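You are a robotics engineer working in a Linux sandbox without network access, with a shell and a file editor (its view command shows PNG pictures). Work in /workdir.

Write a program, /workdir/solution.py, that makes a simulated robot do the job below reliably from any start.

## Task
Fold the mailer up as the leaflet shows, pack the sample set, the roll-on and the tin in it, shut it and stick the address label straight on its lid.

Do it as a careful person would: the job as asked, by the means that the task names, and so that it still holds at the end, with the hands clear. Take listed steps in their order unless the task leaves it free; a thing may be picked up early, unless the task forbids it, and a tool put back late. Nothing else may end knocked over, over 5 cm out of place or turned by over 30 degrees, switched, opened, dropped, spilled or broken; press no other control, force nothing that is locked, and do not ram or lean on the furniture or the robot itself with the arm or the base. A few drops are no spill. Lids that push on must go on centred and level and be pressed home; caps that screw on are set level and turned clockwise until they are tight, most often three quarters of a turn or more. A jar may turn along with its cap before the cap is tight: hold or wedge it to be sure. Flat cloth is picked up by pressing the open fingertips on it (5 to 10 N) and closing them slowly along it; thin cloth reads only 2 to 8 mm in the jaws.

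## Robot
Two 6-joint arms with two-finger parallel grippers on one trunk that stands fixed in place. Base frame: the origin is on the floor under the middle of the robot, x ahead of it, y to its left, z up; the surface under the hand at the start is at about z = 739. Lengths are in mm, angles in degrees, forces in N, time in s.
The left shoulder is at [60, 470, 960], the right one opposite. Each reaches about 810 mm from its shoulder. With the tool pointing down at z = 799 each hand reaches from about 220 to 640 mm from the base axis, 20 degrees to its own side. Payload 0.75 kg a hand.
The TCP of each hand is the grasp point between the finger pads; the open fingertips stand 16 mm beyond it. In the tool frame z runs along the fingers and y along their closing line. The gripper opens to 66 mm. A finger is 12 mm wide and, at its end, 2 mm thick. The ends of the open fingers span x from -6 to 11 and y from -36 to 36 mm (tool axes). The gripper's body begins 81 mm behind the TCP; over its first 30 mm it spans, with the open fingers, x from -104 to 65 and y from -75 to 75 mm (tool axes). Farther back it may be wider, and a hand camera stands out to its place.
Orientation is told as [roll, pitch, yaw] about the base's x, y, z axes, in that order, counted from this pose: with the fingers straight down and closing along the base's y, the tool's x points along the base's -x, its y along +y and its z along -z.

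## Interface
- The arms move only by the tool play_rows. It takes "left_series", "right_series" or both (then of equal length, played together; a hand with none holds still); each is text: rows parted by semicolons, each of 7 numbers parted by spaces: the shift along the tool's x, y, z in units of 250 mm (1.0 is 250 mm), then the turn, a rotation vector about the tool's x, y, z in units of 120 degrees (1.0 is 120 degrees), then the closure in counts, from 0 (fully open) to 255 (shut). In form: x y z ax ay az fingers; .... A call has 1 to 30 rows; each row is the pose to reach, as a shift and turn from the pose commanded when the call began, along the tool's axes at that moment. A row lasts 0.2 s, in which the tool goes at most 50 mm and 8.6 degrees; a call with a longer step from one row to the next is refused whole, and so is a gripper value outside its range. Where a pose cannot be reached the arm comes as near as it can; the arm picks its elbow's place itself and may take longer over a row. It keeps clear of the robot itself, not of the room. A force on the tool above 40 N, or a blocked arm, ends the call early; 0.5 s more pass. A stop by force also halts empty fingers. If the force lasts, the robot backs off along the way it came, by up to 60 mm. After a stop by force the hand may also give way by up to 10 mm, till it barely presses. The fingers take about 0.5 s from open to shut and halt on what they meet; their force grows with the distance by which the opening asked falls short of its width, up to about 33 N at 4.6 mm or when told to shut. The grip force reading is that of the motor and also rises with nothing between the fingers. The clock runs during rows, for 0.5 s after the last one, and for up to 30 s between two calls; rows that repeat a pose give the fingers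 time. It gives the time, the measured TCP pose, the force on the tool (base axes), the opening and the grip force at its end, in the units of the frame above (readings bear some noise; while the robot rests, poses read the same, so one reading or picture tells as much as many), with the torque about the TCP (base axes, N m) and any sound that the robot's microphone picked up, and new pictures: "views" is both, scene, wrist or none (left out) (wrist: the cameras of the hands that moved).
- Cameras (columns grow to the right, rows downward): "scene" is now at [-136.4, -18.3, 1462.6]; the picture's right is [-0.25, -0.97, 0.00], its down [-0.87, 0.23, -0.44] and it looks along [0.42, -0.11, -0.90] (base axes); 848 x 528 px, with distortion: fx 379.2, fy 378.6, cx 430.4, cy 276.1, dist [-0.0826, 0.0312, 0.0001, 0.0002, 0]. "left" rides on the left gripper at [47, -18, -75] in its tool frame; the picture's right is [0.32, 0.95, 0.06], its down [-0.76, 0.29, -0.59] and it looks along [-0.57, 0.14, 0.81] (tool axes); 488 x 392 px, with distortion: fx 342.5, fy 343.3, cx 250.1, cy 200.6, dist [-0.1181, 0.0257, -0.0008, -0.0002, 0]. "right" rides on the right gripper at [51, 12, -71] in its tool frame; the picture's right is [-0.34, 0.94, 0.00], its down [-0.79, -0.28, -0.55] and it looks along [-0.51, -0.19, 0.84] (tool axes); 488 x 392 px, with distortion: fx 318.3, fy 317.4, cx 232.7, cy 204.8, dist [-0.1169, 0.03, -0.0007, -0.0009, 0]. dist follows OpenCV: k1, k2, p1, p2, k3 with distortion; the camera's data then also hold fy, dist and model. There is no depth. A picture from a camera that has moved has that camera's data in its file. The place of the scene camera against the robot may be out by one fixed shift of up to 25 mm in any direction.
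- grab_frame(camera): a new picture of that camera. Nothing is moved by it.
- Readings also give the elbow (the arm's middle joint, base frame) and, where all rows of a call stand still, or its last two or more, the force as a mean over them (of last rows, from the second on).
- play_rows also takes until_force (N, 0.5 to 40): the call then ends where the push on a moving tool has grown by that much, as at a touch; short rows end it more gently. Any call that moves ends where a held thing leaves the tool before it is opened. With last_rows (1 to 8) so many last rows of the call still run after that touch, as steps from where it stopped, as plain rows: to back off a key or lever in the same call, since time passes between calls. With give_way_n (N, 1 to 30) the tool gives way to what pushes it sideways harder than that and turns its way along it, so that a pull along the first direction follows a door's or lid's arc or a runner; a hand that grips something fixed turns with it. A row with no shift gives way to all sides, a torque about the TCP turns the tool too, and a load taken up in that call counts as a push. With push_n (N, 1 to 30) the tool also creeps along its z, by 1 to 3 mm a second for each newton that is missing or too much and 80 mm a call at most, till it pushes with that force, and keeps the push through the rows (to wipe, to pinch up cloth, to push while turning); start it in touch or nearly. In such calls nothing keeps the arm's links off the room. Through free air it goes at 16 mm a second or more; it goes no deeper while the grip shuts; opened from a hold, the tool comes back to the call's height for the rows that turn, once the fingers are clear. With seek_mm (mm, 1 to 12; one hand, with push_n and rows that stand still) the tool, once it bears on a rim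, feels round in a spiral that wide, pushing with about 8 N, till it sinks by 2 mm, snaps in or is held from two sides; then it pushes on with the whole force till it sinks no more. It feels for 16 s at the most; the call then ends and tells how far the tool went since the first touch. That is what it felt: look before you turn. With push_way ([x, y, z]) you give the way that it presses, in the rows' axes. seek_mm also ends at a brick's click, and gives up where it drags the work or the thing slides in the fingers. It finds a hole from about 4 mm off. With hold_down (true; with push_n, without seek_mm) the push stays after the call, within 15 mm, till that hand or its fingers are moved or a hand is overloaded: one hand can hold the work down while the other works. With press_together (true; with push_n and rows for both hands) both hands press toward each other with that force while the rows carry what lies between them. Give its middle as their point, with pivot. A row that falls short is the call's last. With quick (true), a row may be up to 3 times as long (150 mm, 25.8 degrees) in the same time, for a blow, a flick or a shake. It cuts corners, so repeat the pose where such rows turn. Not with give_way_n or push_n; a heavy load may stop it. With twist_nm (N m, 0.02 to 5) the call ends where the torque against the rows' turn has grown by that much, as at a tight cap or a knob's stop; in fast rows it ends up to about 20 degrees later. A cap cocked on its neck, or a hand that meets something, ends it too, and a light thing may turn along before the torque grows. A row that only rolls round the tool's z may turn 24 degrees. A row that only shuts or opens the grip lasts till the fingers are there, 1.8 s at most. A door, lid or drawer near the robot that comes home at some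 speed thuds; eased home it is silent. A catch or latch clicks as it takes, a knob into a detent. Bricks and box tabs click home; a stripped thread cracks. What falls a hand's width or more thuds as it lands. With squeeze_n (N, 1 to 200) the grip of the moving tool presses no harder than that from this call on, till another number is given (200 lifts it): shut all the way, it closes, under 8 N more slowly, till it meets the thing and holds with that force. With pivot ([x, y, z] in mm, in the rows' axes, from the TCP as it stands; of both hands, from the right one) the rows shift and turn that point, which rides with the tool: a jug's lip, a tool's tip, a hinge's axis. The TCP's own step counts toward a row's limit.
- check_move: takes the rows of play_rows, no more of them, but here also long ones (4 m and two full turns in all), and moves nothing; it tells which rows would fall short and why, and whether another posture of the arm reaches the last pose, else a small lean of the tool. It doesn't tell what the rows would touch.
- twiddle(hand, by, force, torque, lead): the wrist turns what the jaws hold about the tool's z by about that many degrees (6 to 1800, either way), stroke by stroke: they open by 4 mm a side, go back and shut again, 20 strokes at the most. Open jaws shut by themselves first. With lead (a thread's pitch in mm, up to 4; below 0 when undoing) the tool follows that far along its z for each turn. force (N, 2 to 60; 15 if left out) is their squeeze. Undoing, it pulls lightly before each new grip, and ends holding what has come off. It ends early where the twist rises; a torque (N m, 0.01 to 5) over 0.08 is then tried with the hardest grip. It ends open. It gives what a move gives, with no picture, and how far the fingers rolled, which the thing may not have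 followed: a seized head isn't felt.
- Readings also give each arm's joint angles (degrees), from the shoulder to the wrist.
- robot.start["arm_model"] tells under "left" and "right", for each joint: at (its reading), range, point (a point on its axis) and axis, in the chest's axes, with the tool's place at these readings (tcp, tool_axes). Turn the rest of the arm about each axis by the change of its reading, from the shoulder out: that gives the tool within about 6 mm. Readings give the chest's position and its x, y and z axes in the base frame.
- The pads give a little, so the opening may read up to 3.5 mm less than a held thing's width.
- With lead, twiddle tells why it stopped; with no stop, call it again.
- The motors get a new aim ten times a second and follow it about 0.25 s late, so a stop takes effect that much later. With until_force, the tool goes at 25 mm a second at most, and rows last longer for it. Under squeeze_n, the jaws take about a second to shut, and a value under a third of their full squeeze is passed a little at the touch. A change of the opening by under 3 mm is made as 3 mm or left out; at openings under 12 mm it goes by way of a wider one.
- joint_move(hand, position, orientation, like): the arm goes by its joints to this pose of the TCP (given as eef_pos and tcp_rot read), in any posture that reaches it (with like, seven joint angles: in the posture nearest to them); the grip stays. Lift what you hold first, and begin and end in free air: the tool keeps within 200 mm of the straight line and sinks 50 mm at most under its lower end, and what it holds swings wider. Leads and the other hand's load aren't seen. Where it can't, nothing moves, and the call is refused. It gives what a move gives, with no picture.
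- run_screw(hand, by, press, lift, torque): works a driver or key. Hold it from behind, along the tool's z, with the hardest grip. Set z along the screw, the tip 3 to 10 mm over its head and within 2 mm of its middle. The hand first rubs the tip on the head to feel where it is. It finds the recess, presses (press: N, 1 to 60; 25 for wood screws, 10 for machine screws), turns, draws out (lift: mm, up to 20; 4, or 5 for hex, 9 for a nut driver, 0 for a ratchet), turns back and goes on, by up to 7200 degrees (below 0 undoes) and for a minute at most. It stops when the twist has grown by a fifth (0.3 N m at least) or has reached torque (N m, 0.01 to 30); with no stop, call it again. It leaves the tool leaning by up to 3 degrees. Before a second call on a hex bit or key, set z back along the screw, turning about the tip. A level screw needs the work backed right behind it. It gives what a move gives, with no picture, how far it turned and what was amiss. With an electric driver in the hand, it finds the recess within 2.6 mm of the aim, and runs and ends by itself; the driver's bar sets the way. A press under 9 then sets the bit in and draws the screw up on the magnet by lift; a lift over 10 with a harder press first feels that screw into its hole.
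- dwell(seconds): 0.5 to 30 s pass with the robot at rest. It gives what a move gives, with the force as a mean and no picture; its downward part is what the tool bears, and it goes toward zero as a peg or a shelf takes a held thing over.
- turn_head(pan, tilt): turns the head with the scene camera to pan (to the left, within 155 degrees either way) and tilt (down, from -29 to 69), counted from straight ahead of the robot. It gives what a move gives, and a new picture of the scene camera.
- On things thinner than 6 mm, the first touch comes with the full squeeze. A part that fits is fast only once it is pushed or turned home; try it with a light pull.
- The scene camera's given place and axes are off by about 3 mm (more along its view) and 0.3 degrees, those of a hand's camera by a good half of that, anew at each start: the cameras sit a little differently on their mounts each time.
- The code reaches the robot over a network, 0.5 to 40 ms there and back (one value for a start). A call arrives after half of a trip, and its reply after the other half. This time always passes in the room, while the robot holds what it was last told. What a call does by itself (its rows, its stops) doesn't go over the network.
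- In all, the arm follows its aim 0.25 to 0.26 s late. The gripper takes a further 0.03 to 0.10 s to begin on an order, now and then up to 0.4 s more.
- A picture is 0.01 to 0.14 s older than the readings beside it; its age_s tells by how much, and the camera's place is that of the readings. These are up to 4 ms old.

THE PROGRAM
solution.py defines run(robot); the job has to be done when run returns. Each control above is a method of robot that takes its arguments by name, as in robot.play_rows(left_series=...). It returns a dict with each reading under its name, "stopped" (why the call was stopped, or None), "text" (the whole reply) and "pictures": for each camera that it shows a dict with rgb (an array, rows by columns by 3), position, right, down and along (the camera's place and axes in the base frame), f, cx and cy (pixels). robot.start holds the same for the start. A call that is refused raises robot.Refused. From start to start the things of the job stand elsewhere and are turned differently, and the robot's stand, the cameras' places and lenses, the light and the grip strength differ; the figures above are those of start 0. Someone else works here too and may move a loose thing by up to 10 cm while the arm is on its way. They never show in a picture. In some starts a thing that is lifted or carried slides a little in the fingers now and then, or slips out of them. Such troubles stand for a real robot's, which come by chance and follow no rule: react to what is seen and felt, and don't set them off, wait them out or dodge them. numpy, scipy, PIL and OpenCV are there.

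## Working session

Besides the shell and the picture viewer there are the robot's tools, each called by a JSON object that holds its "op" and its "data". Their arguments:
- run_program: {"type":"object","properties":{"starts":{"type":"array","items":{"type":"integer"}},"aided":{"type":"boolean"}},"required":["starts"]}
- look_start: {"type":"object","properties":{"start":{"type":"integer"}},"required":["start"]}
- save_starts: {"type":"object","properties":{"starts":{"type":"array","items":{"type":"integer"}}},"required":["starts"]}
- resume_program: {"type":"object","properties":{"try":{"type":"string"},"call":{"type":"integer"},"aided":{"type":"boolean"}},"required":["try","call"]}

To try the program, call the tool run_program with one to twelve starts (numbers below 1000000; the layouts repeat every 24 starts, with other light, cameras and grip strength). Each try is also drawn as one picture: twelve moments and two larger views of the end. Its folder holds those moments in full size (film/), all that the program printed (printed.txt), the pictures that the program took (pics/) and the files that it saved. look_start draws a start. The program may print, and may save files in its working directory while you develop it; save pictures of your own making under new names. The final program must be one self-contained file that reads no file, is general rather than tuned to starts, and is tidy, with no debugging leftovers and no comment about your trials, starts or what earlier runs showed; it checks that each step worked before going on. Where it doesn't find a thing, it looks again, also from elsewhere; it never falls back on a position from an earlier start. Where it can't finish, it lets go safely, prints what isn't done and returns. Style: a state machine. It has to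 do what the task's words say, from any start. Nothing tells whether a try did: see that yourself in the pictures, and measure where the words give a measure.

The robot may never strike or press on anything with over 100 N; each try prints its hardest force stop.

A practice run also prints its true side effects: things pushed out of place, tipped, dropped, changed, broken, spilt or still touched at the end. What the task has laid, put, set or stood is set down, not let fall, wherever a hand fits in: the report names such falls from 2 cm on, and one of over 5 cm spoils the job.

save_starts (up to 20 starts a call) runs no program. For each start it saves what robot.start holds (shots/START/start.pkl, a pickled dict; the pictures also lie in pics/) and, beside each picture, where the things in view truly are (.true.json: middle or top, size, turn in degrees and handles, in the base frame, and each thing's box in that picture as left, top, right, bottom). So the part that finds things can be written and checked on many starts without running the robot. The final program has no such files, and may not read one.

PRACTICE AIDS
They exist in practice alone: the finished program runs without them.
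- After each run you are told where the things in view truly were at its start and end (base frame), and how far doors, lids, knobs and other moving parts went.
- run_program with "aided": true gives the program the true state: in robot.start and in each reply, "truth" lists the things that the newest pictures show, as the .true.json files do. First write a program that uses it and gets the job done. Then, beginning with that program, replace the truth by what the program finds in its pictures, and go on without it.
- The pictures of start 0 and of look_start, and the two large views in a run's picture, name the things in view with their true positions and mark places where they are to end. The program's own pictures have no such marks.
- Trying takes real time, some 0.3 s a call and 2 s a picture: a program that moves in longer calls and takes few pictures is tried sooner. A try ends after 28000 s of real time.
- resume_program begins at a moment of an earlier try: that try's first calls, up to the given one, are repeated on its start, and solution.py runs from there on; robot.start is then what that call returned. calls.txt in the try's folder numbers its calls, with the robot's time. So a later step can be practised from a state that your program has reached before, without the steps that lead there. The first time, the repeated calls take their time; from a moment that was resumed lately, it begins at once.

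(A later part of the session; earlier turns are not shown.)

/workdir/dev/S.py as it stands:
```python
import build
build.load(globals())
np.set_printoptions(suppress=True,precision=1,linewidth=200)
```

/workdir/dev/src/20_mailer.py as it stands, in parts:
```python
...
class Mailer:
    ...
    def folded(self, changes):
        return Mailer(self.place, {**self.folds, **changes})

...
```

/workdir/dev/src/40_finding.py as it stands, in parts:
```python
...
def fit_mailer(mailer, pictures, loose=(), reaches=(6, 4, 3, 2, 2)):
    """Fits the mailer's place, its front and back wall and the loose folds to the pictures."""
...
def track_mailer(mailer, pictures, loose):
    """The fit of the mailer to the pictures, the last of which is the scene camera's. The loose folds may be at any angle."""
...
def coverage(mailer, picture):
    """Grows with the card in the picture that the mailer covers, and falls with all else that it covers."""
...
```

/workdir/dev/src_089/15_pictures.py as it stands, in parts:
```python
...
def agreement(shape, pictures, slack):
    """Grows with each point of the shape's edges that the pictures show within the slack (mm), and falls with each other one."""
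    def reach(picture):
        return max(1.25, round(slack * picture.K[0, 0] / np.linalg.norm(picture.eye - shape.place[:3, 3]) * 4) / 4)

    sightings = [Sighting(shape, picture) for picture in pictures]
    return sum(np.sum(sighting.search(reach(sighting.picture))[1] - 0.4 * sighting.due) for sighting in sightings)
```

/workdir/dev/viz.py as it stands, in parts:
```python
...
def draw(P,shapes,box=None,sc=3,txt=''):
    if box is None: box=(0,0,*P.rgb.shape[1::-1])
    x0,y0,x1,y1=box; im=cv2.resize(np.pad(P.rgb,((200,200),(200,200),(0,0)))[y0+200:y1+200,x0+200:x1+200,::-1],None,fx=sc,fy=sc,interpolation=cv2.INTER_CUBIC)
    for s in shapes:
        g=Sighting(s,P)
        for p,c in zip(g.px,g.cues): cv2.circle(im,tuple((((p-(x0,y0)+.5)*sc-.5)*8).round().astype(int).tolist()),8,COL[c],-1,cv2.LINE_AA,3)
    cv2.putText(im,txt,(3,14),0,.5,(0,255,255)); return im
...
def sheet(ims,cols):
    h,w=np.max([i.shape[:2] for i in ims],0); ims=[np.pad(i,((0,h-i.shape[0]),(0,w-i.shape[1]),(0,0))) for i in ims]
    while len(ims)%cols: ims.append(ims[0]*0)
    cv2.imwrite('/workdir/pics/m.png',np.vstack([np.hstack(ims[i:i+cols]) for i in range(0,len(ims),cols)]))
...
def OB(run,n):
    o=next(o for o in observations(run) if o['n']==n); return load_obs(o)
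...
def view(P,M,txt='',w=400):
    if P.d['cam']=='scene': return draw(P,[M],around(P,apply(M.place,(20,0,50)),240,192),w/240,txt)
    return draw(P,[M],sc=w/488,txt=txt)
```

{"op": "run_program", "data": {"starts": [140,141,142,143], "aided": true}}

```text
start 140: the program ran to its end; ended at 1157 s after 692 calls; force stops 0; side effects: none; picture: runs/094_start140/film.png
truly, at the start (base frame, mm): mailer middle [324.0, 13.0, 734.0], turned -99.0 degrees; sample set middle [486.0, 205.0, 740.0], turned 2.0 degrees; mailer inside top [328.0, 12.0, 735.0], turned -99.0 degrees; roll-on middle [560.0, 312.0, 740.0], turned -145.0 degrees; tin middle [403.0, 326.0, 741.0], turned 43.0 degrees; address label middle [514.0, -347.0, 807.0], turned -65.0 degrees; mailer right outer wall middle [303.0, -120.0, 734.0], turned to -0.0 degrees (shut 90.0, open 0.0); mailer right back ear middle [397.0, -122.0, 734.0], turned to 0.0 degrees (shut 90.0, open 0.0); mailer right wall top middle [297.0, -158.0, 734.0], turned to 0.0 degrees (shut 90.0, open 0.0); mailer right inner wall middle [291.0, -196.0, 734.0], turned to 0.0 degrees (shut 90.0, open 0.0); mailer back wall middle [417.0, -2.0, 734.0], turned to -0.0 degrees (shut 90.0, open 0.0); mailer right front ear middle [213.0, -93.0, 734.0], turned to -0.0 degrees (shut 90.0, open 0.0); mailer left inner wall middle [356.0, 221.0, 734.0], turned to 0.0 degrees (shut 90.0, open 0.0); mailer right lid wing middle [491.0, -129.0, 734.0], turned to 0.0 degrees (shut 90.0, open 0.0); mailer front wall middle [230.0, 27.0, 734.0], turned to 0.0 degrees (shut 90.0, open 0.0); mailer left wall top middle [351.0, 183.0, 734.0], turned to 0.0 degrees (shut 90.0, open 0.0)
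truly, at the end (base frame, mm): address label middle [368.0, -25.0, 804.0], turned -93.0 degrees; mailer right wall top middle [360.0, -103.0, 804.0], turned to 94.0 degrees (shut 90.0, open 0.0); mailer left wall top middle [370.0, 87.0, 804.0], turned to 92.4 degrees (shut 90.0, open 0.0); mailer right outer wall middle [360.0, -106.0, 769.0], turned to 89.6 degrees (shut 90.0, open 0.0); mailer left outer wall middle [370.0, 90.0, 769.0], turned to 89.6 degrees (shut 90.0, open 0.0); mailer right inner wall middle [360.0, -99.0, 769.0], turned to 85.4 degrees (shut 90.0, open 0.0); mailer left lid wing middle [371.0, 78.0, 776.0], turned to 92.0 degrees (shut 90.0, open 0.0); mailer left inner wall middle [370.0, 83.0, 769.0], turned to 87.0 degrees (shut 90.0, open 0.0); label feeder middle [552.0, -329.0, 770.0], turned -65.0 degrees; mailer lid middle [365.0, -8.0, 802.0], turned to 91.2 degrees (shut 90.0, open 0.0); mailer front wall middle [306.0, -5.0, 769.0], turned to 89.3 degrees (shut 90.0, open 0.0); mailer tuck flap middle [309.0, -5.0, 768.0], turned to 88.4 degrees (shut 90.0, open 0.0); mailer back wall middle [423.0, -11.0, 769.0], turned to 91.1 degrees (shut 90.0, open 0.0); face cloth middle [380.0, -618.0, 758.0], its own corners [[351.0, -560.0, 737.0], [413.0, -656.0, 739.0], [448.0, -719.0, 737.0], [417.0, -571.0, 768.0]], 23% lying open
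truly, parts that move: mailer right outer wall turns from 90 (shut) to 0 (open) degrees: -0 at the start, -0.1 to 90.3 on the way, 89.6 at the end; mailer right back ear turns from 90 (shut) to 0 (open) degrees: 0 at the start, 0 to 149.1 on the way, 89.5 at the end; mailer right wall top turns from 90 (shut) to 0 (open) degrees: 0 at the start, 0 to 97.2 on the way, 94 at the end; mailer right inner wall turns from 90 (shut) to 0 (open) degrees: 0 at the start, 0 to 110.6 on the way, 85.4 at the end; mailer back wall turns from 90 (shut) to 0 (open) degrees: -0 at the start, -0 to 91.3 on the way, 91.1 at the end; mailer right front ear turns from 90 (shut) to 0 (open) degrees: -0 at the start, -20.9 to 144.1 on the way, 89.5 at the end; mailer left inner wall turns from 90 (shut) to 0 (open) degrees: 0 at the start, 0 to 109.7 on the way, 87 at the end; mailer right lid wing turns from 90 (shut) to 0 (open) degrees: 0 at the start, -1.5 to 155.5 on the way, 92.3 at the end

start 141: the program ran to its end; ended at 1028 s after 604 calls; force stops 2, the hardest at 46 N; side effects: none; picture: runs/094_start141/film.png
truly, at the start (base frame, mm): mailer middle [322.0, -170.0, 740.0], turned -99.0 degrees; sample set middle [589.0, 85.0, 747.0], turned 108.0 degrees; mailer inside top [326.0, -170.0, 742.0], turned -99.0 degrees; roll-on middle [468.0, 109.0, 746.0], turned -95.0 degrees; tin middle [276.0, 142.0, 747.0], turned 172.0 degrees; address label middle [422.0, -415.0, 814.0], turned -96.0 degrees; mailer left inner wall middle [354.0, 39.0, 740.0], turned to 0.0 degrees (shut 90.0, open 0.0); mailer left wall top middle [349.0, 1.0, 740.0], turned to 0.0 degrees (shut 90.0, open 0.0); mailer right back ear middle [396.0, -304.0, 740.0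], turned to 0.0 degrees (shut 90.0, open 0.0); mailer right outer wall middle [302.0, -302.0, 740.0], turned to -0.0 degrees (shut 90.0, open 0.0); mailer left front ear middle [249.0, -35.0, 740.0], turned to -0.0 degrees (shut 90.0, open 0.0); mailer right wall top middle [296.0, -340.0, 740.0], turned to 0.0 degrees (shut 90.0, open 0.0); mailer left outer wall middle [343.0, -37.0, 740.0], turned to -0.0 degrees (shut 90.0, open 0.0); label feeder middle [465.0, -420.0, 776.0], turned -96.0 degrees; mailer right inner wall middle [290.0, -378.0, 740.0], turned to 0.0 degrees (shut 90.0, open 0.0); mailer back wall middle [416.0, -184.0, 740.0], turned to -0.0 degrees (shut 90.0, open 0.0)
truly, at the end (base frame, mm): mailer middle [372.0, -9.0, 740.0], turned -90.0 degrees; sample set middle [589.0, 85.0, 747.0], turned 108.0 degrees; mailer inside top [376.0, -9.0, 742.0], turned -90.0 degrees; roll-on middle [518.0, 178.0, 746.0], turned -90.0 degrees; tin middle [581.0, 173.0, 747.0], turned -63.0 degrees; address label middle [422.0, -415.0, 814.0], turned -96.0 degrees; mailer right wall top middle [372.0, -154.0, 798.0], turned to 19.4 degrees (shut 90.0, open 0.0); mailer right inner wall middle [372.0, -126.0, 821.0], turned to 76.6 degrees (shut 90.0, open 0.0); mailer left inner wall middle [373.0, 202.0, 740.0], turned to 0.0 degrees (shut 90.0, open 0.0); mailer right outer wall middle [372.0, -130.0, 768.0], turned to 50.8 degrees (shut 90.0, open 0.0); mailer left front ear middle [306.0, 112.0, 774.0], turned to -11.6 degrees (shut 90.0, open 0.0); mailer left wall top middle [373.0, 164.0, 740.0], turned to 0.3 degrees (shut 90.0, open 0.0); mailer right front ear middle [337.0, -106.0, 776.0], turned to 85.8 degrees (shut 90.0, open 0.0); label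 feeder middle [465.0, -420.0, 776.0], turned -96.0 degrees; mailer right back ear middle [436.0, -106.0, 783.0], turned to 86.6 degrees (shut 90.0, open 0.0); mailer left outer wall middle [373.0, 125.0, 740.0], turned to 0.0 degrees (shut 90.0, open 0.0)
truly, parts that move: mailer left inner wall turns from 90 (shut) to 0 (open) degrees: 0 at the start, 0 to 0.1 on the way, 0 at the end; mailer left wall top turns from 90 (shut) to 0 (open) degrees: 0 at the start, 0 to 1.1 on the way, 0.3 at the end; mailer right back ear turns from 90 (shut) to 0 (open) degrees: 0 at the start, 0 to 147 on the way, 86.6 at the end; mailer right outer wall turns from 90 (shut) to 0 (open) degrees: -0 at the start, -0.1 to 90.4 on the way, 50.8 at the end; mailer left front ear turns from 90 (shut) to 0 (open) degrees: -0 at the start, -27.1 to -0 on the way, -11.6 at the end; mailer right wall top turns from 90 (shut) to 0 (open) degrees: 0 at the start, -9.7 to 80.5 on the way, 19.4 at the end; mailer left outer wall turns from 90 (shut) to 0 (open) degrees: -0 at the start, -0.1 to 2.5 on the way, 0 at the end; mailer right inner wall turns from 90 (shut) to 0 (open) degrees: 0 at the start, 0 to 130.1 on the way, 76.6 at the end

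start 142: the program ran to its end; ended at 1307 s after 794 calls; force stops 0; side effects: none; picture: runs/094_start142/film.png
truly, at the start (base frame, mm): mailer middle [292.0, -130.0, 738.0], turned -93.0 degrees; sample set middle [494.0, 97.0, 745.0], turned -177.0 degrees; mailer inside top [296.0, -130.0, 740.0], turned -93.0 degrees; roll-on middle [424.0, 225.0, 744.0], turned -76.0 degrees; tin middle [305.0, 229.0, 745.0], turned 114.0 degrees; address label middle [377.0, -394.0, 812.0], turned -74.0 degrees; mailer right back ear middle [378.0, -257.0, 738.0], turned to 0.0 degrees (shut 90.0, open 0.0); mailer right lid wing middle [473.0, -254.0, 738.0], turned to 0.0 degrees (shut 90.0, open 0.0); label feeder middle [419.0, -382.0, 774.0], turned -74.0 degrees; mailer back wall middle [387.0, -136.0, 738.0], turned to -0.0 degrees (shut 90.0, open 0.0); mailer lid middle [479.0, -141.0, 738.0], turned to -0.0 degrees (shut 90.0, open 0.0); mailer right outer wall middle [284.0, -264.0, 738.0], turned to -0.0 degrees (shut 90.0, open 0.0); mailer right wall top middle [282.0, -303.0, 738.0], turned to 0.0 degrees (shut 90.0, open 0.0); mailer left inner wall middle [305.0, 81.0, 738.0], turned to 0.0 degrees (shut 90.0, open 0.0); mailer right inner wall middle [280.0, -341.0, 738.0], turned to 0.0 degrees (shut 90.0, open 0.0); mailer tuck flap middle [569.0, -146.0, 738.0], turned to -0.0 degrees (shut 90.0, open 0.0)
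truly, at the end (base frame, mm): address label middle [379.0, -29.0, 809.0], turned -90.0 degrees; label feeder middle [418.0, -382.0, 774.0], turned -74.0 degrees; mailer right wall top middle [373.0, -104.0, 809.0], turned to 92.7 degrees (shut 90.0, open 0.0); mailer left wall top middle [376.0, 86.0, 809.0], turned to 93.9 degrees (shut 90.0, open 0.0); mailer right outer wall middle [373.0, -108.0, 774.0], turned to 89.6 degrees (shut 90.0, open 0.0); mailer left outer wall middle [376.0, 89.0, 774.0], turned to 89.6 degrees (shut 90.0, open 0.0); mailer right inner wall middle [373.0, -101.0, 774.0], turned to 86.7 degrees (shut 90.0, open 0.0); mailer left lid wing middle [377.0, 77.0, 780.0], turned to 92.2 degrees (shut 90.0, open 0.0); mailer left inner wall middle [376.0, 82.0, 774.0], turned to 85.5 degrees (shut 90.0, open 0.0); mailer lid middle [375.0, -9.0, 807.0], turned to 91.3 degrees (shut 90.0, open 0.0); mailer front wall middle [315.0, -8.0, 773.0], turned to 89.3 degrees (shut 90.0, open 0.0); mailer tuck flap middle [318.0, -8.0, 772.0], turned to 88.3 degrees (shut 90.0, open 0.0); mailer back wall middle [433.0, -10.0, 774.0], turned to 91.0 degrees (shut 90.0, open 0.0); face cloth middle [283.0, -659.0, 763.0], its own corners [[261.0, -598.0, 742.0], [311.0, -701.0, 744.0], [338.0, -767.0, 742.0], [325.0, -617.0, 773.0]], 23% lying open
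truly, parts that move: mailer right back ear turns from 90 (shut) to 0 (open) degrees: 0 at the start, 0 to 147 on the way, 89.9 at the end; mailer right lid wing turns from 90 (shut) to 0 (open) degrees: 0 at the start, 0 to 157.9 on the way, 89.2 at the end; mailer back wall turns from 90 (shut) to 0 (open) degrees: -0 at the start, -0 to 91.1 on the way, 91 at the end; mailer lid turns from 90 (shut) to 0 (open) degrees: -0 at the start, -1.5 to 91.3 on the way, 91.3 at the end; mailer right outer wall turns from 90 (shut) to 0 (open) degrees: -0 at the start, -0.1 to 90.4 on the way, 89.6 at the end; mailer right wall top turns from 90 (shut) to 0 (open) degrees: 0 at the start, 0 to 94.2 on the way, 92.7 at the end; mailer left inner wall turns from 90 (shut) to 0 (open) degrees: 0 at the start, 0 to 109.6 on the way, 85.5 at the end; mailer right inner wall turns from 90 (shut) to 0 (open) degrees: 0 at the start, 0 to 110.6 on the way, 86.7 at the end

start 143: the program ran to its end; ended at 1250 s after 759 calls; force stops 0; side effects: none; picture: runs/094_start143/film.png
truly, at the start (base frame, mm): mailer middle [289.0, -9.0, 748.0], turned -84.0 degrees; sample set middle [504.0, 277.0, 754.0], turned 110.0 degrees; mailer inside top [293.0, -8.0, 749.0], turned -84.0 degrees; roll-on middle [500.0, 366.0, 754.0], turned 172.0 degrees; tin middle [353.0, 318.0, 754.0], turned 2.0 degrees; address label middle [404.0, -322.0, 821.0], turned -105.0 degrees; mailer right outer wall middle [302.0, -142.0, 748.0], turned to -0.0 degrees (shut 90.0, open 0.0); mailer right front ear middle [208.0, -139.0, 748.0], turned to -0.0 degrees (shut 90.0, open 0.0); mailer front wall middle [195.0, -18.0, 748.0], turned to 0.0 degrees (shut 90.0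, open 0.0); mailer right wall top middle [306.0, -181.0, 748.0], turned to 0.0 degrees (shut 90.0, open 0.0); mailer right back ear middle [394.0, -120.0, 748.0], turned to 0.0 degrees (shut 90.0, open 0.0); mailer back wall middle [383.0, 1.0, 748.0], turned to -0.0 degrees (shut 90.0, open 0.0); mailer right inner wall middle [310.0, -219.0, 748.0], turned to 0.0 degrees (shut 90.0, open 0.0); mailer left outer wall middle [275.0, 125.0, 748.0], turned to -0.0 degrees (shut 90.0, open 0.0); mailer right lid wing middle [487.0, -103.0, 748.0], turned to 0.0 degrees (shut 90.0, open 0.0); mailer lid middle [475.0, 10.0, 748.0], turned to -0.0 degrees (shut 90.0, open 0.0)
truly, at the end (base frame, mm): address label middle [378.0, -28.0, 818.0], turned -89.0 degrees; label feeder middle [445.0, -334.0, 784.0], turned -105.0 degrees; mailer right wall top middle [376.0, -104.0, 819.0], turned to 92.9 degrees (shut 90.0, open 0.0); mailer left wall top middle [374.0, 86.0, 819.0], turned to 93.5 degrees (shut 90.0, open 0.0); mailer right outer wall middle [376.0, -108.0, 783.0], turned to 89.6 degrees (shut 90.0, open 0.0); mailer left outer wall middle [374.0, 89.0, 783.0], turned to 89.6 degrees (shut 90.0, open 0.0); mailer right inner wall middle [375.0, -101.0, 783.0], turned to 86.5 degrees (shut 90.0, open 0.0); mailer left inner wall middle [374.0, 82.0, 783.0], turned to 85.9 degrees (shut 90.0, open 0.0); mailer lid middle [375.0, -9.0, 816.0], turned to 91.4 degrees (shut 90.0, open 0.0); mailer front wall middle [315.0, -10.0, 783.0], turned to 89.4 degrees (shut 90.0, open 0.0); mailer tuck flap middle [319.0, -10.0, 782.0], turned to 88.2 degrees (shut 90.0, open 0.0); mailer back wall middle [433.0, -9.0, 783.0], turned to 90.9 degrees (shut 90.0, open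 0.0); face cloth middle [378.0, -584.0, 772.0], its own corners [[350.0, -526.0, 751.0], [410.0, -623.0, 754.0], [443.0, -687.0, 751.0], [416.0, -539.0, 782.0]], 23% lying open
truly, parts that move: mailer right outer wall turns from 90 (shut) to 0 (open) degrees: -0 at the start, -0.1 to 90.3 on the way, 89.6 at the end; mailer right front ear turns from 90 (shut) to 0 (open) degrees: -0 at the start, -27.8 to 137 on the way, 89.5 at the end; mailer front wall turns from 90 (shut) to 0 (open) degrees: 0 at the start, 0 to 148.4 on the way, 89.4 at the end; mailer right wall top turns from 90 (shut) to 0 (open) degrees: 0 at the start, 0 to 94.5 on the way, 92.9 at the end; mailer right back ear turns from 90 (shut) to 0 (open) degrees: 0 at the start, 0 to 149.3 on the way, 89.5 at the end; mailer back wall turns from 90 (shut) to 0 (open) degrees: -0 at the start, -0 to 91.1 on the way, 90.9 at the end; mailer right inner wall turns from 90 (shut) to 0 (open) degrees: 0 at the start, 0 to 110.4 on the way, 86.5 at the end; mailer left outer wall turns from 90 (shut) to 0 (open) degrees: -0 at the start, -0 to 90.4 on the way, 89.6 at the end
```

```bash
cd /workdir/dev; ./ov 094; grep -n "^## " ../runs/094_start141/out.txt | tail -22; cat show
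```

```text
094_start140 441 PACK: the sample set is not between the fingers; 600 SHUT: the lid stands at 7 degrees; 691 END State.DONE
094_start141 123 LAY_OUT: the tin is not between the fingers; 137 LAY_OUT: the tin does not lie where it was; 331 FOLD_RIGHT_EARS: the right front ear stands at -1 degrees; 397 ROLL_RIGHT_SIDE: the right tabs have not clicked in; 431 ROLL_RIGHT_SIDE: stopped in row 17 (right hand): the force on the tool passed its limit at 46 N (the readings are from after the s; 472 ROLL_RIGHT_SIDE: stopped in row 18 (right hand): the force on the tool passed its limit at 46 N (the readings are from after the s; 516 ROLL_RIGHT_SIDE: the right tabs have not clicked in; 557 ROLL_RIGHT_SIDE: the right tabs have not clicked in; 596 ROLL_RIGHT_SIDE: the right tabs have not clicked in; 602 END State.GIVE_UP
094_start142 98 LAY_OUT: the roll-on is not between the fingers; 648 SHUT: the lid stands at 43 degrees; 793 END State.DONE
094_start143 662 SHUT: the lid stands at 6 degrees; 758 END State.DONE
3:## 0 0s MEASURE 
12:## 84 125s SURVEY 
18:## 90 128s LAY_OUT 
42:## 113 154s LAY_OUT 
61:## 129 172s LAY_OUT 
73:## 137 180s LAY_OUT 
97:## 160 212s LAY_OUT 
109:## 169 227s LAY_OUT 
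114:## 171 227s START_BACK_WALL 
149:## 217 299s MOVE_UP 
167:## 234 330s START_FRONT_WALL 
183:## 255 366s FOLD_FRONT_WALL 
201:## 278 408s FOLD_RIGHT_EARS 
244:## 331 509s FOLD_RIGHT_EARS 
257:## 347 543s ROLL_RIGHT_SIDE 
303:## 397 640s ROLL_RIGHT_SIDE 
342:## 434 709s ROLL_RIGHT_SIDE 
386:## 475 782s ROLL_RIGHT_SIDE 
427:## 516 861s ROLL_RIGHT_SIDE 
468:## 557 940s ROLL_RIGHT_SIDE 
#!/bin/bash
awk -v a=$2 -v b=$3 '{n=($1=="#"||$1=="##")?$2:$1; if(n+0>0)m=n+0; if(m>=a&&m<=b)print}' /workdir/runs/$1/out.txt | cut -c1-${4:-190}
```

```bash
cd /workdir/dev; ./show 094_start141 255 434; sed -n 1,12p ../runs/094_start141/out.txt | cut -c1-250
```

```text
  255 366s lift_front_wall:259  [R lag 1,-1,2 F 3,2,0 o66]
## 255 366s FOLD_FRONT_WALL 
  256 367s release:116  [L lag 2,-3,5 F 0,0,-3 o0]
  257 369s release:119  [L lag 1,2,2 F 5,-2,-1 o0]
  258 371s release:119  [L lag -1,1,0 F 3,-1,0 o0]
  259 372s hold_down:125  q 16,-8,119,23,66,97
  260 373s hold_down:125  [L lag 0,0,1 F -4,3,0 o66]
# 263 hold_down:125 (398 38 y1)  ERR 0,0,0 
  264 377s touch_down:135 low:0 [L lag -1,0,-2 F 4,0,9 o66]
  265 378s touch_down:136 lwt:1 [L lag 0,0,0 F 3,0,28 o66]
  266 378s fold_front_wall:275  q 33,-10,122,15,47,-68
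  267 381s fold_front_wall:275  [R lag -2,-2,1 F -3,-6,0 o66]
# 270 fold_front_wall:275 (398 38 y1)  ERR 0,1,-1 
  271 384s fold_front_wall:276  [R lag -1,-2,0 F 1,0,2 o66]
  272 389s fold_front_wall:277 (407 42 y3) fw:143 lfe:-10 rfe:-9 [R lag 0,1,11 F -8,-10,20 o30]
  273 398s fold_front_wall:278 fw:148 lfe:-27 rfe:-27
  274 401s fold_front_wall:280 fw:87 lfe:-12 rfe:-12 [R lag -2,2,4 F 0,0,-3 o30]
# 277 fold_front_wall:280 (407 42 y3) fw:87 lfe:-12 rfe:-12 ERR 1,1,0 
  278 408s fold_front_wall:280  [R lag 0,0,3 F 4,3,0 o30]
## 278 408s FOLD_RIGHT_EARS 
  279 411s hold_down:125  q 38,3,103,1,74,125
  280 413s hold_down:125  [R lag -3,1,0 F -6,-9,0 o0]
# 283 hold_down:125 (407 42 y3)  ERR 0,0,0 
  284 416s touch_down:135  [R lag -2,-1,-1 F -1,0,8 o0]
  285 417s touch_down:136  [R lag 0,0,0 F 4,6,22 o0]
  286 418s release:116  [L lag 3,-2,1 F -1,0,-3 o66]
  287 420s release:119  [L lag 0,0,1 F 4,-1,-2 o66]
  288 422s release:119  [L lag 3,0,4 F 0,0,-3 o66]
  289 425s hold_back_wall:296  q -8,-1,135,-105,-73,102
  290 427s hold_back_wall:296  [L lag 0,0,0 F -3,1,2 o50]
# 293 hold_back_wall:296 (407 42 y3) bw:33 ERR 0,0,0 
  294 431s hold_back_wall:298  [L lag -2,-2,-1 F -4,2,2 o50]
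  295 435s hold_back_wall:299 (407 42 y4) bw:91 lid:1 lbe:7 [L lag 0,3,-1 F -4,6,7 o2]
  296 436s bear_down:333 bw:90 lbe:8 [L lag 1,0,0 F 2,0,14 o2]
  297 437s release:116  [R lag 2,3,4 F 1,0,-3 o0]
  298 440s release:119  [R lag 2,-1,3 F 4,3,-2 o0]
  299 441s release:119  [R lag 1,0,1 F 1,-1,-3 o0]
  300 444s clear_view:40  q 6,-15,121,1,74,6
# seek address label (430 -414 y-6) ERR -1,-1,0
# 302 hold_back_wall:141 (407 42 y4)  ERR 0,0,-1 
  303 446s drag:144 (397 37 y0) bw:91 lbe:7 [L lag -1,-3,0 F -3,3,9 o2]
  304 447s bear_down:333 bw:90 lbe:8 [L lag 1,0,0 F 1,0,14 o2]
# 305 slide_held:169 (397 37 y0) lbe:8 ERR 0,1,0 
  306 449s roll_in:353 bw:89 q 13,10,111,52,83,-72
  307 451s roll_in:353  [R lag -2,0,-1 F -7,-2,1 o0]
# 310 roll_in:353 (397 37 y0) lbe:8 rbe:0 ERR -1,0,0 
  311 455s roll_in:354  [R lag -4,1,-2 F 0,0,2 o0]
  312 460s roll_in:355 (398 38 y1) lid:0 rbe:147 [R lag 4,-6,-2 F -6,-9,4 o20]
  313 469s roll_in:356 (399 38 y1)
  314 471s roll_in:357 rbe:87 [R lag 0,-2,2 F 5,2,-5 o57]
# 317 roll_in:357 (399 38 y1) rbe:87 ERR 0,0,0 
  318 475s roll_in:357  [R lag -2,0,-2 F 4,2,-2 o57]
  319 480s twist:379  q 44,8,99,-10,82,146
  320 482s twist:379  [R lag -4,1,0 F -3,-6,0 o32]
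# 323 twist:379 (399 38 y1) rfe:-12 ERR 0,0,0 
  324 491s twist:380 (400 37 y2) fw:92 lbe:7 rfe:138
  325 492s twist:380 (402 36 y3) fw:91 lbe:6 rfe:144 [R lag 7,-7,0 F -5,-8,5 o3]
  326 501s twist:381 
  327 504s twist:384 (399 38 y1) lid:-2 lbe:8 rfe:86 [R lag 0,1,4 F 0,0,-3 o28]
# 330 twist:384 (399 38 y1) rfe:86 ERR 1,0,0 rfe-87
  331 509s twist:384 fw:88 [R lag 0,0,1 F 4,4,1 o28]FOLD_RIGHT_EARS: the right front ear stands at -1 degrees
#! recover
## 331 509s FOLD_RIGHT_EARS 
  332 510s clear_view:40  q 6,-14,121,1,74,6
# seek address label (430 -414 y-6) ERR -1,-1,0
# 334 hold_back_wall:141 (399 38 y1)  ERR 1,1,0 
  335 514s twist:379  q 45,7,99,-11,82,138
  336 516s twist:379  [R lag -3,1,0 F -4,-6,0 o31]
# 339 twist:379 (399 38 y1) rfe:86 ERR 1,0,0 rfe-89
  340 526s twist:380 fw:80 rfe:138
  341 526s twist:380 fw:78 rfe:140 [R lag 2,-1,1 F -4,-5,2 o0]
  342 535s twist:381 (400 38 y1)
  343 538s twist:384 llw:1 rfe:86 [R lag 0,2,3 F 0,0,-2 o28]
# 346 twist:384 (400 38 y1) rfe:86 ERR 0,0,0 
  347 543s twist:384 fw:76 [R lag -1,0,0 F 3,4,1 o28]
## 347 543s ROLL_RIGHT_SIDE 
  348 544s clear_view:40  q 6,-14,121,1,74,6
# seek address label (430 -414 y-6) ERR -1,-1,0
# 350 hold_back_wall:141 (400 38 y1) fw:76 ERR 0,1,0 fw+6
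  351 549s raise_side:431  q 28,-7,119,-155,-52,15
  352 550s raise_side:431  [R lag 0,0,1 F -4,-3,2 o66]
# 355 raise_side:431 (400 38 y1)  ERR 0,1,0 
  356 553s raise_side:433  [R lag -1,0,-1 F 0,0,2 o66]
  357 555s raise_side:434 (399 39 y1 t4) bw:90 lid:-1 low:2 lbe:7 [L lag 2,-1,0 F -4,-1,6 o2]
  358 556s raise_side:435 (400 42 y1 t3) row:7 rwt:4 riw:4 [R lag 2,2,2 F 3,3,-4 o66]
  359 558s raise_side:436 (399 42 y1) bw:89 low:1 lbe:8 row:12 rwt:6 riw:6 [L lag 3,6,-1 F 0,4,7 o2]
  360 563s raise_side:437 fw:77 bw:90 row:90 rwt:68 riw:29 rfe:98 [R lag 3,-1,4 F 3,1,4 o65]
  361 571s raise_side:438 fw:78
  362 574s raise_side:439 rwt:39 riw:14 [R lag -1,-1,2 F 4,3,-3 o66]
# 365 raise_side:441 (399 42 y1) lbe:8 row:90 rwt:39 ERR 0,0,0 rwt-7
  366 580s roll_side:457 row:50 [R lag -1,-2,-2 F -3,-2,2 o0]
  367 585s roll_side:458 row:86 rwt:51 riw:63 rfe:93 rbe:89 [R lag 2,2,0 F 4,-1,20 o57]
  368 593s roll_side:459 (398 41 y0) lbe:9 rwt:60 riw:65 rfe:89
  369 596s roll_side:460 low:0 row:89 rwt:64 riw:94 rbe:90 (left tool)
  370 597s roll_side:460  [L lag 2,3,-1 F -5,3,7 o2] [R lag 0,-1,-2 F -1,-1,2 o20]
  371 599s drag:144 (384 -13 y0) lbe:8 riw:95 [L lag 2,1,-1 F -3,5,9 o2] [R lag 0,-3,-2 F 3,4,3 o20]
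  372 600s bear_down:333  [L lag 1,0,0 F 0,-2,16 o2]
  373 602s roll_side:465 (385 -14 y1) fw:81 bw:89 lbe:7 row:90 rwt:65 riw:112 rfe:90 [R lag -6,-4,-12 F -6,-6,1 o11]
# 374 roll_side:467 (385 -14 y1) fw:81 rwt:65 riw:112 ERR 1,0,-1 rwt+25 riw-47
  375 604s latch_side:476 (386 -14 y1) rwt:61 riw:96 rfe:91 [R lag 0,-2,0 F -4,-7,4 o37]
  376 606s latch_side:477 (386 -12 y0) fw:82 lbe:8 rwt:64 riw:116 rfe:90 [R lag -1,2,-4 F 5,8,-8 o8]
  377 611s latch_side:478 (385 -12 y0) low:1
  378 612s latch_side:479 (386 -13 y1) lbe:7 rwt:60 riw:114 [R lag 0,0,-1 F 1,0,-4 o16]
  379 613s latch_side:482 rwt:62 riw:118 [R lag -1,0,0 F 6,10,1 o8]
  380 614s latch_side:484 lbe:8 riw:117 [R lag 0,0,-2 F 0,1,23 o9]
  381 615s latch_side:484 rwt:63 riw:116 [R lag 0,0,-5 F 2,5,25 o9]
  382 616s latch_side:485 rwt:62 riw:112 [R lag -1,1,0 F 1,2,-4 o17]
  383 617s latch_side:482 low:0 riw:117 [R lag -1,0,-3 F 6,8,1 o9]
  384 618s latch_side:484 lbe:7 rwt:65 riw:114 [R lag -1,0,-7 F 4,8,13 o9]
  385 618s latch_side:484 rwt:67 riw:113 [R lag -4,-1,-13 F 6,10,12 o9]
  386 620s latch_side:485 rwt:63 riw:112 [R lag -1,2,-1 F 0,1,-4 o17]
  387 621s latch_side:482 (386 -14 y1) rwt:62 riw:117 [R lag -3,-1,-2 F 4,7,1 o8]
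  388 622s latch_side:484 rwt:65 riw:115 [R lag -1,0,-7 F 5,6,14 o9]
  389 622s latch_side:484 rwt:66 riw:114 [R lag -4,0,-13 F 4,9,15 o9]
  390 624s latch_side:485 rwt:63 riw:112 [R lag -2,3,1 F 0,1,-3 o17]
  391 629s seat_side:490 row:73 rwt:27 riw:88 rfe:94 rbe:88 [R lag 1,-1,0 F 0,-10,29 o58]
  392 634s seat_side:491 row:74 riw:90 rfe:92
  393 636s seat_side:494 (385 -13 y0) lbe:8 row:52 rwt:38 riw:70 rfe:86 [R lag 1,1,-1 F 1,-1,-3 o58]
# 396 seat_side:494 (385 -13 y0) row:52 rwt:38 riw:70 rfe:86 ERR 0,0,0 rwt+48 riw+24
  397 640s seat_side:494 fw:86 [R lag 0,0,-1 F 0,1,-2 o58]ROLL_RIGHT_SIDE: the right tabs have not clicked in
#! recover
## 397 640s ROLL_RIGHT_SIDE 
  398 644s clear_view:40  q 6,-15,122,0,74,6
# seek address label (430 -414 y-6) ERR -1,-1,0
# 400 hold_back_wall:141 (385 -13 y0)  ERR 0,0,0 
  401 647s drag:144 (398 43 y1) fw:85 bw:90 lid:0 lbe:7 [L lag 1,4,-1 F 1,-4,3 o2]
  402 648s bear_down:333  [L lag 0,0,0 F -1,2,18 o2]
# 403 slide_held:169 (398 43 y1)  ERR 1,1,0 
# 404 roll_side:159 (398 43 y1) row:52 rwt:38 ERR 1,0,0 
  405 653s roll_side:456  q 20,-8,126,-128,-49,-9
  406 655s roll_side:457 row:51 riw:69 [R lag 0,1,-3 F -2,-2,2 o0]
  407 660s roll_side:458 row:77 rwt:32 riw:85 rfe:94 rbe:89 [R lag 1,0,-2 F 2,-3,21 o57]
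  408 669s roll_side:459 row:78 rwt:31 riw:90 rfe:88
  409 672s roll_side:460 row:82 rwt:-3 riw:124 rfe:89 [R lag 2,-2,4 F -3,-6,5 o30]
  410 673s drag:144 (390 -5 y-1) lbe:10 row:81 rwt:8 riw:113 rfe:88 [L lag 7,4,0 F -2,8,10 o2] [R lag 5,-1,8 F 4,3,8 o25]
  411 674s bear_down:333 rwt:10 riw:111 [L lag 0,-1,0 F -4,4,18 o2]
  412 676s roll_side:465 fw:88 bw:89 row:90 rwt:50 riw:124 rfe:90 rbe:90 [R lag 1,5,-1 F -1,0,5 o10]
# 413 roll_side:467 (390 -5 y-1) lbe:10 rwt:50 riw:124 ERR 1,0,0 lbe-6 rwt+40 riw-59
  414 679s latch_side:476 (391 -5 y-1) bw:88 rwt:40 riw:116 [R lag 2,-2,1 F -4,-8,6 o36]
  415 681s latch_side:477 (392 -3 y-2) lbe:11 rwt:58 riw:122 [R lag 2,1,-3 F 8,10,-3 o8]
  416 686s latch_side:478 (391 -4 y-1) bw:89 rwt:59 riw:120
  417 687s latch_side:479 (394 -5 y0) bw:88 lbe:9 rwt:49 riw:121 [R lag 2,1,0 F 1,1,-4 o17]
  418 688s latch_side:482 rwt:52 riw:124 [R lag 2,-1,1 F 6,6,-2 o10]
  419 689s latch_side:484 rwt:59 riw:120 [R lag 0,-1,-2 F 0,0,24 o9]
  420 690s latch_side:484 rwt:60 riw:119 [R lag 0,0,-6 F 0,4,24 o9]
  421 691s latch_side:485 (395 -6 y0) lbe:8 rwt:50 riw:122 [R lag 4,2,3 F 2,3,-3 o15]
  422 692s latch_side:482 (392 -5 y-1) bw:89 lbe:10 rwt:54 riw:123 [R lag 2,0,-2 F 8,8,-7 o10]
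  423 693s latch_side:484 rwt:59 riw:120 [R lag -1,-1,-7 F 3,6,14 o9]
  424 694s latch_side:484 rwt:61 riw:119 [R lag -2,-1,-13 F 6,9,13 o9]
  425 696s latch_side:485 bw:88 rwt:53 riw:120 [R lag 0,3,4 F 2,3,-2 o17]
  426 697s latch_side:482 (393 -6 y0) bw:89 lbe:9 rwt:55 riw:123 [R lag -2,-1,-2 F 6,8,-7 o10]
  427 698s latch_side:484 rwt:60 riw:119 [R lag -2,-1,-12 F 4,8,9 o9]
  428 699s latch_side:484 (393 -8 y0) lbe:8 [R lag -5,-2,-16 F 6,9,11 o9]
  429 700s latch_side:485 fw:87 rwt:56 [R lag 0,4,1 F -1,-1,-4 o16]
  430 704s seat_side:490 (397 -5 y1) row:69 rwt:44 riw:72 rbe:88 STOPPED stopped in row 17 (right hand): the force on the tool passed its limit at 46 N (the readin
  431 705s seat_side:490 lbe:9 row:70 rwt:40 riw:74 [L lag 4,1,-1 F 4,-1,3 o2] [R lag 0,0,-1 F 1,1,1 o50]ROLL_RIGHT_SIDE: the move was stopped: stopped in row 17 (right hand): the force on t
#! recover
  432 706s release:116 bw:90 lbe:8 row:69 rwt:41 riw:76 [R lag -1,3,6 F 0,0,3 o65]
  433 708s release:119 fw:88 lbe:9 rwt:29 [R lag 0,-1,1 F 4,0,-2 o66]
  434 709s release:119  [R lag -1,1,0 F 0,0,-2 o66]
## 434 709s ROLL_RIGHT_SIDE 
   REFUSED clear_view:40 joint_move was refused: it found no way there; nothing moved
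layout 21

## 0 0s MEASURE 
  1 2s clear_view:40 (322 -170 y-9) samp(589,85,8 y108 t0) roll(468,109,8 y-95 t0) tin(276,142,8 y172 t0) addr(422,-415,76 y-96 t0) q 7,-13,120,0,74,6
  2 4s clear_view:40  q 7,-14,120,0,74,7
  3 5s find_blank:45 
# sights left 11
# sights right 11
# 83 measure:82 (322 -170 y-9)  ERR 21,5,0 
# gauge 9,2
# 84 measure:82 (331 -168 y-9)  ERR 0,0,0 
## 84 125s SURVEY 
```

```bash
cd /workdir/dev; cat > t86.py <<'E'
from viz import *
ims=[]
for n in (330,339,346):
    Ps,prior,T,o=OB('094_start141',n); f=track_mailer(prior,Ps,o['loose']); M=f.shape; Tf=fit_mailer(T,Ps).shape
    print(n,o['loose'],'sup %.2f'%f.support,[(round(prior.folds[k]),round(M.folds[k]),round(T.folds[k])) for k in ('right front ear','front wall')])
    for nm,X in (('est',M),('true',Tf),('est86',M.folded({'right front ear':86}))):
        print(nm,[(round(agreement(X,[P],1.5)),round(.2*coverage(X,P))) for P in Ps])
    ims+=[draw(Ps[0],[],sc=1),view(Ps[0],M,str(n),488),view(Ps[1],M,'',488)]
sheet(ims,3)
E
python3 t86.py
```

```text
330 ('right front ear',) sup 0.61 [(90, -1, 86), (86, 87, 86)]
est [(105, 315), (233, 547)]
true [(119, 315), (226, 547)]
est86 [(107, 315), (229, 547)]
339 ('right front ear',) sup 0.60 [(-1, -3, 86), (86, 87, 86)]
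est [(59, 78), (193, 503)]
true [(65, 80), (185, 503)]
est86 [(59, 80), (185, 503)]
346 ('right front ear',) sup 0.55 [(90, 84, 86), (87, 84, 87)]
est [(98, 328), (171, 546)]
true [(100, 329), (171, 546)]
est86 [(89, 328), (172, 546)]
```

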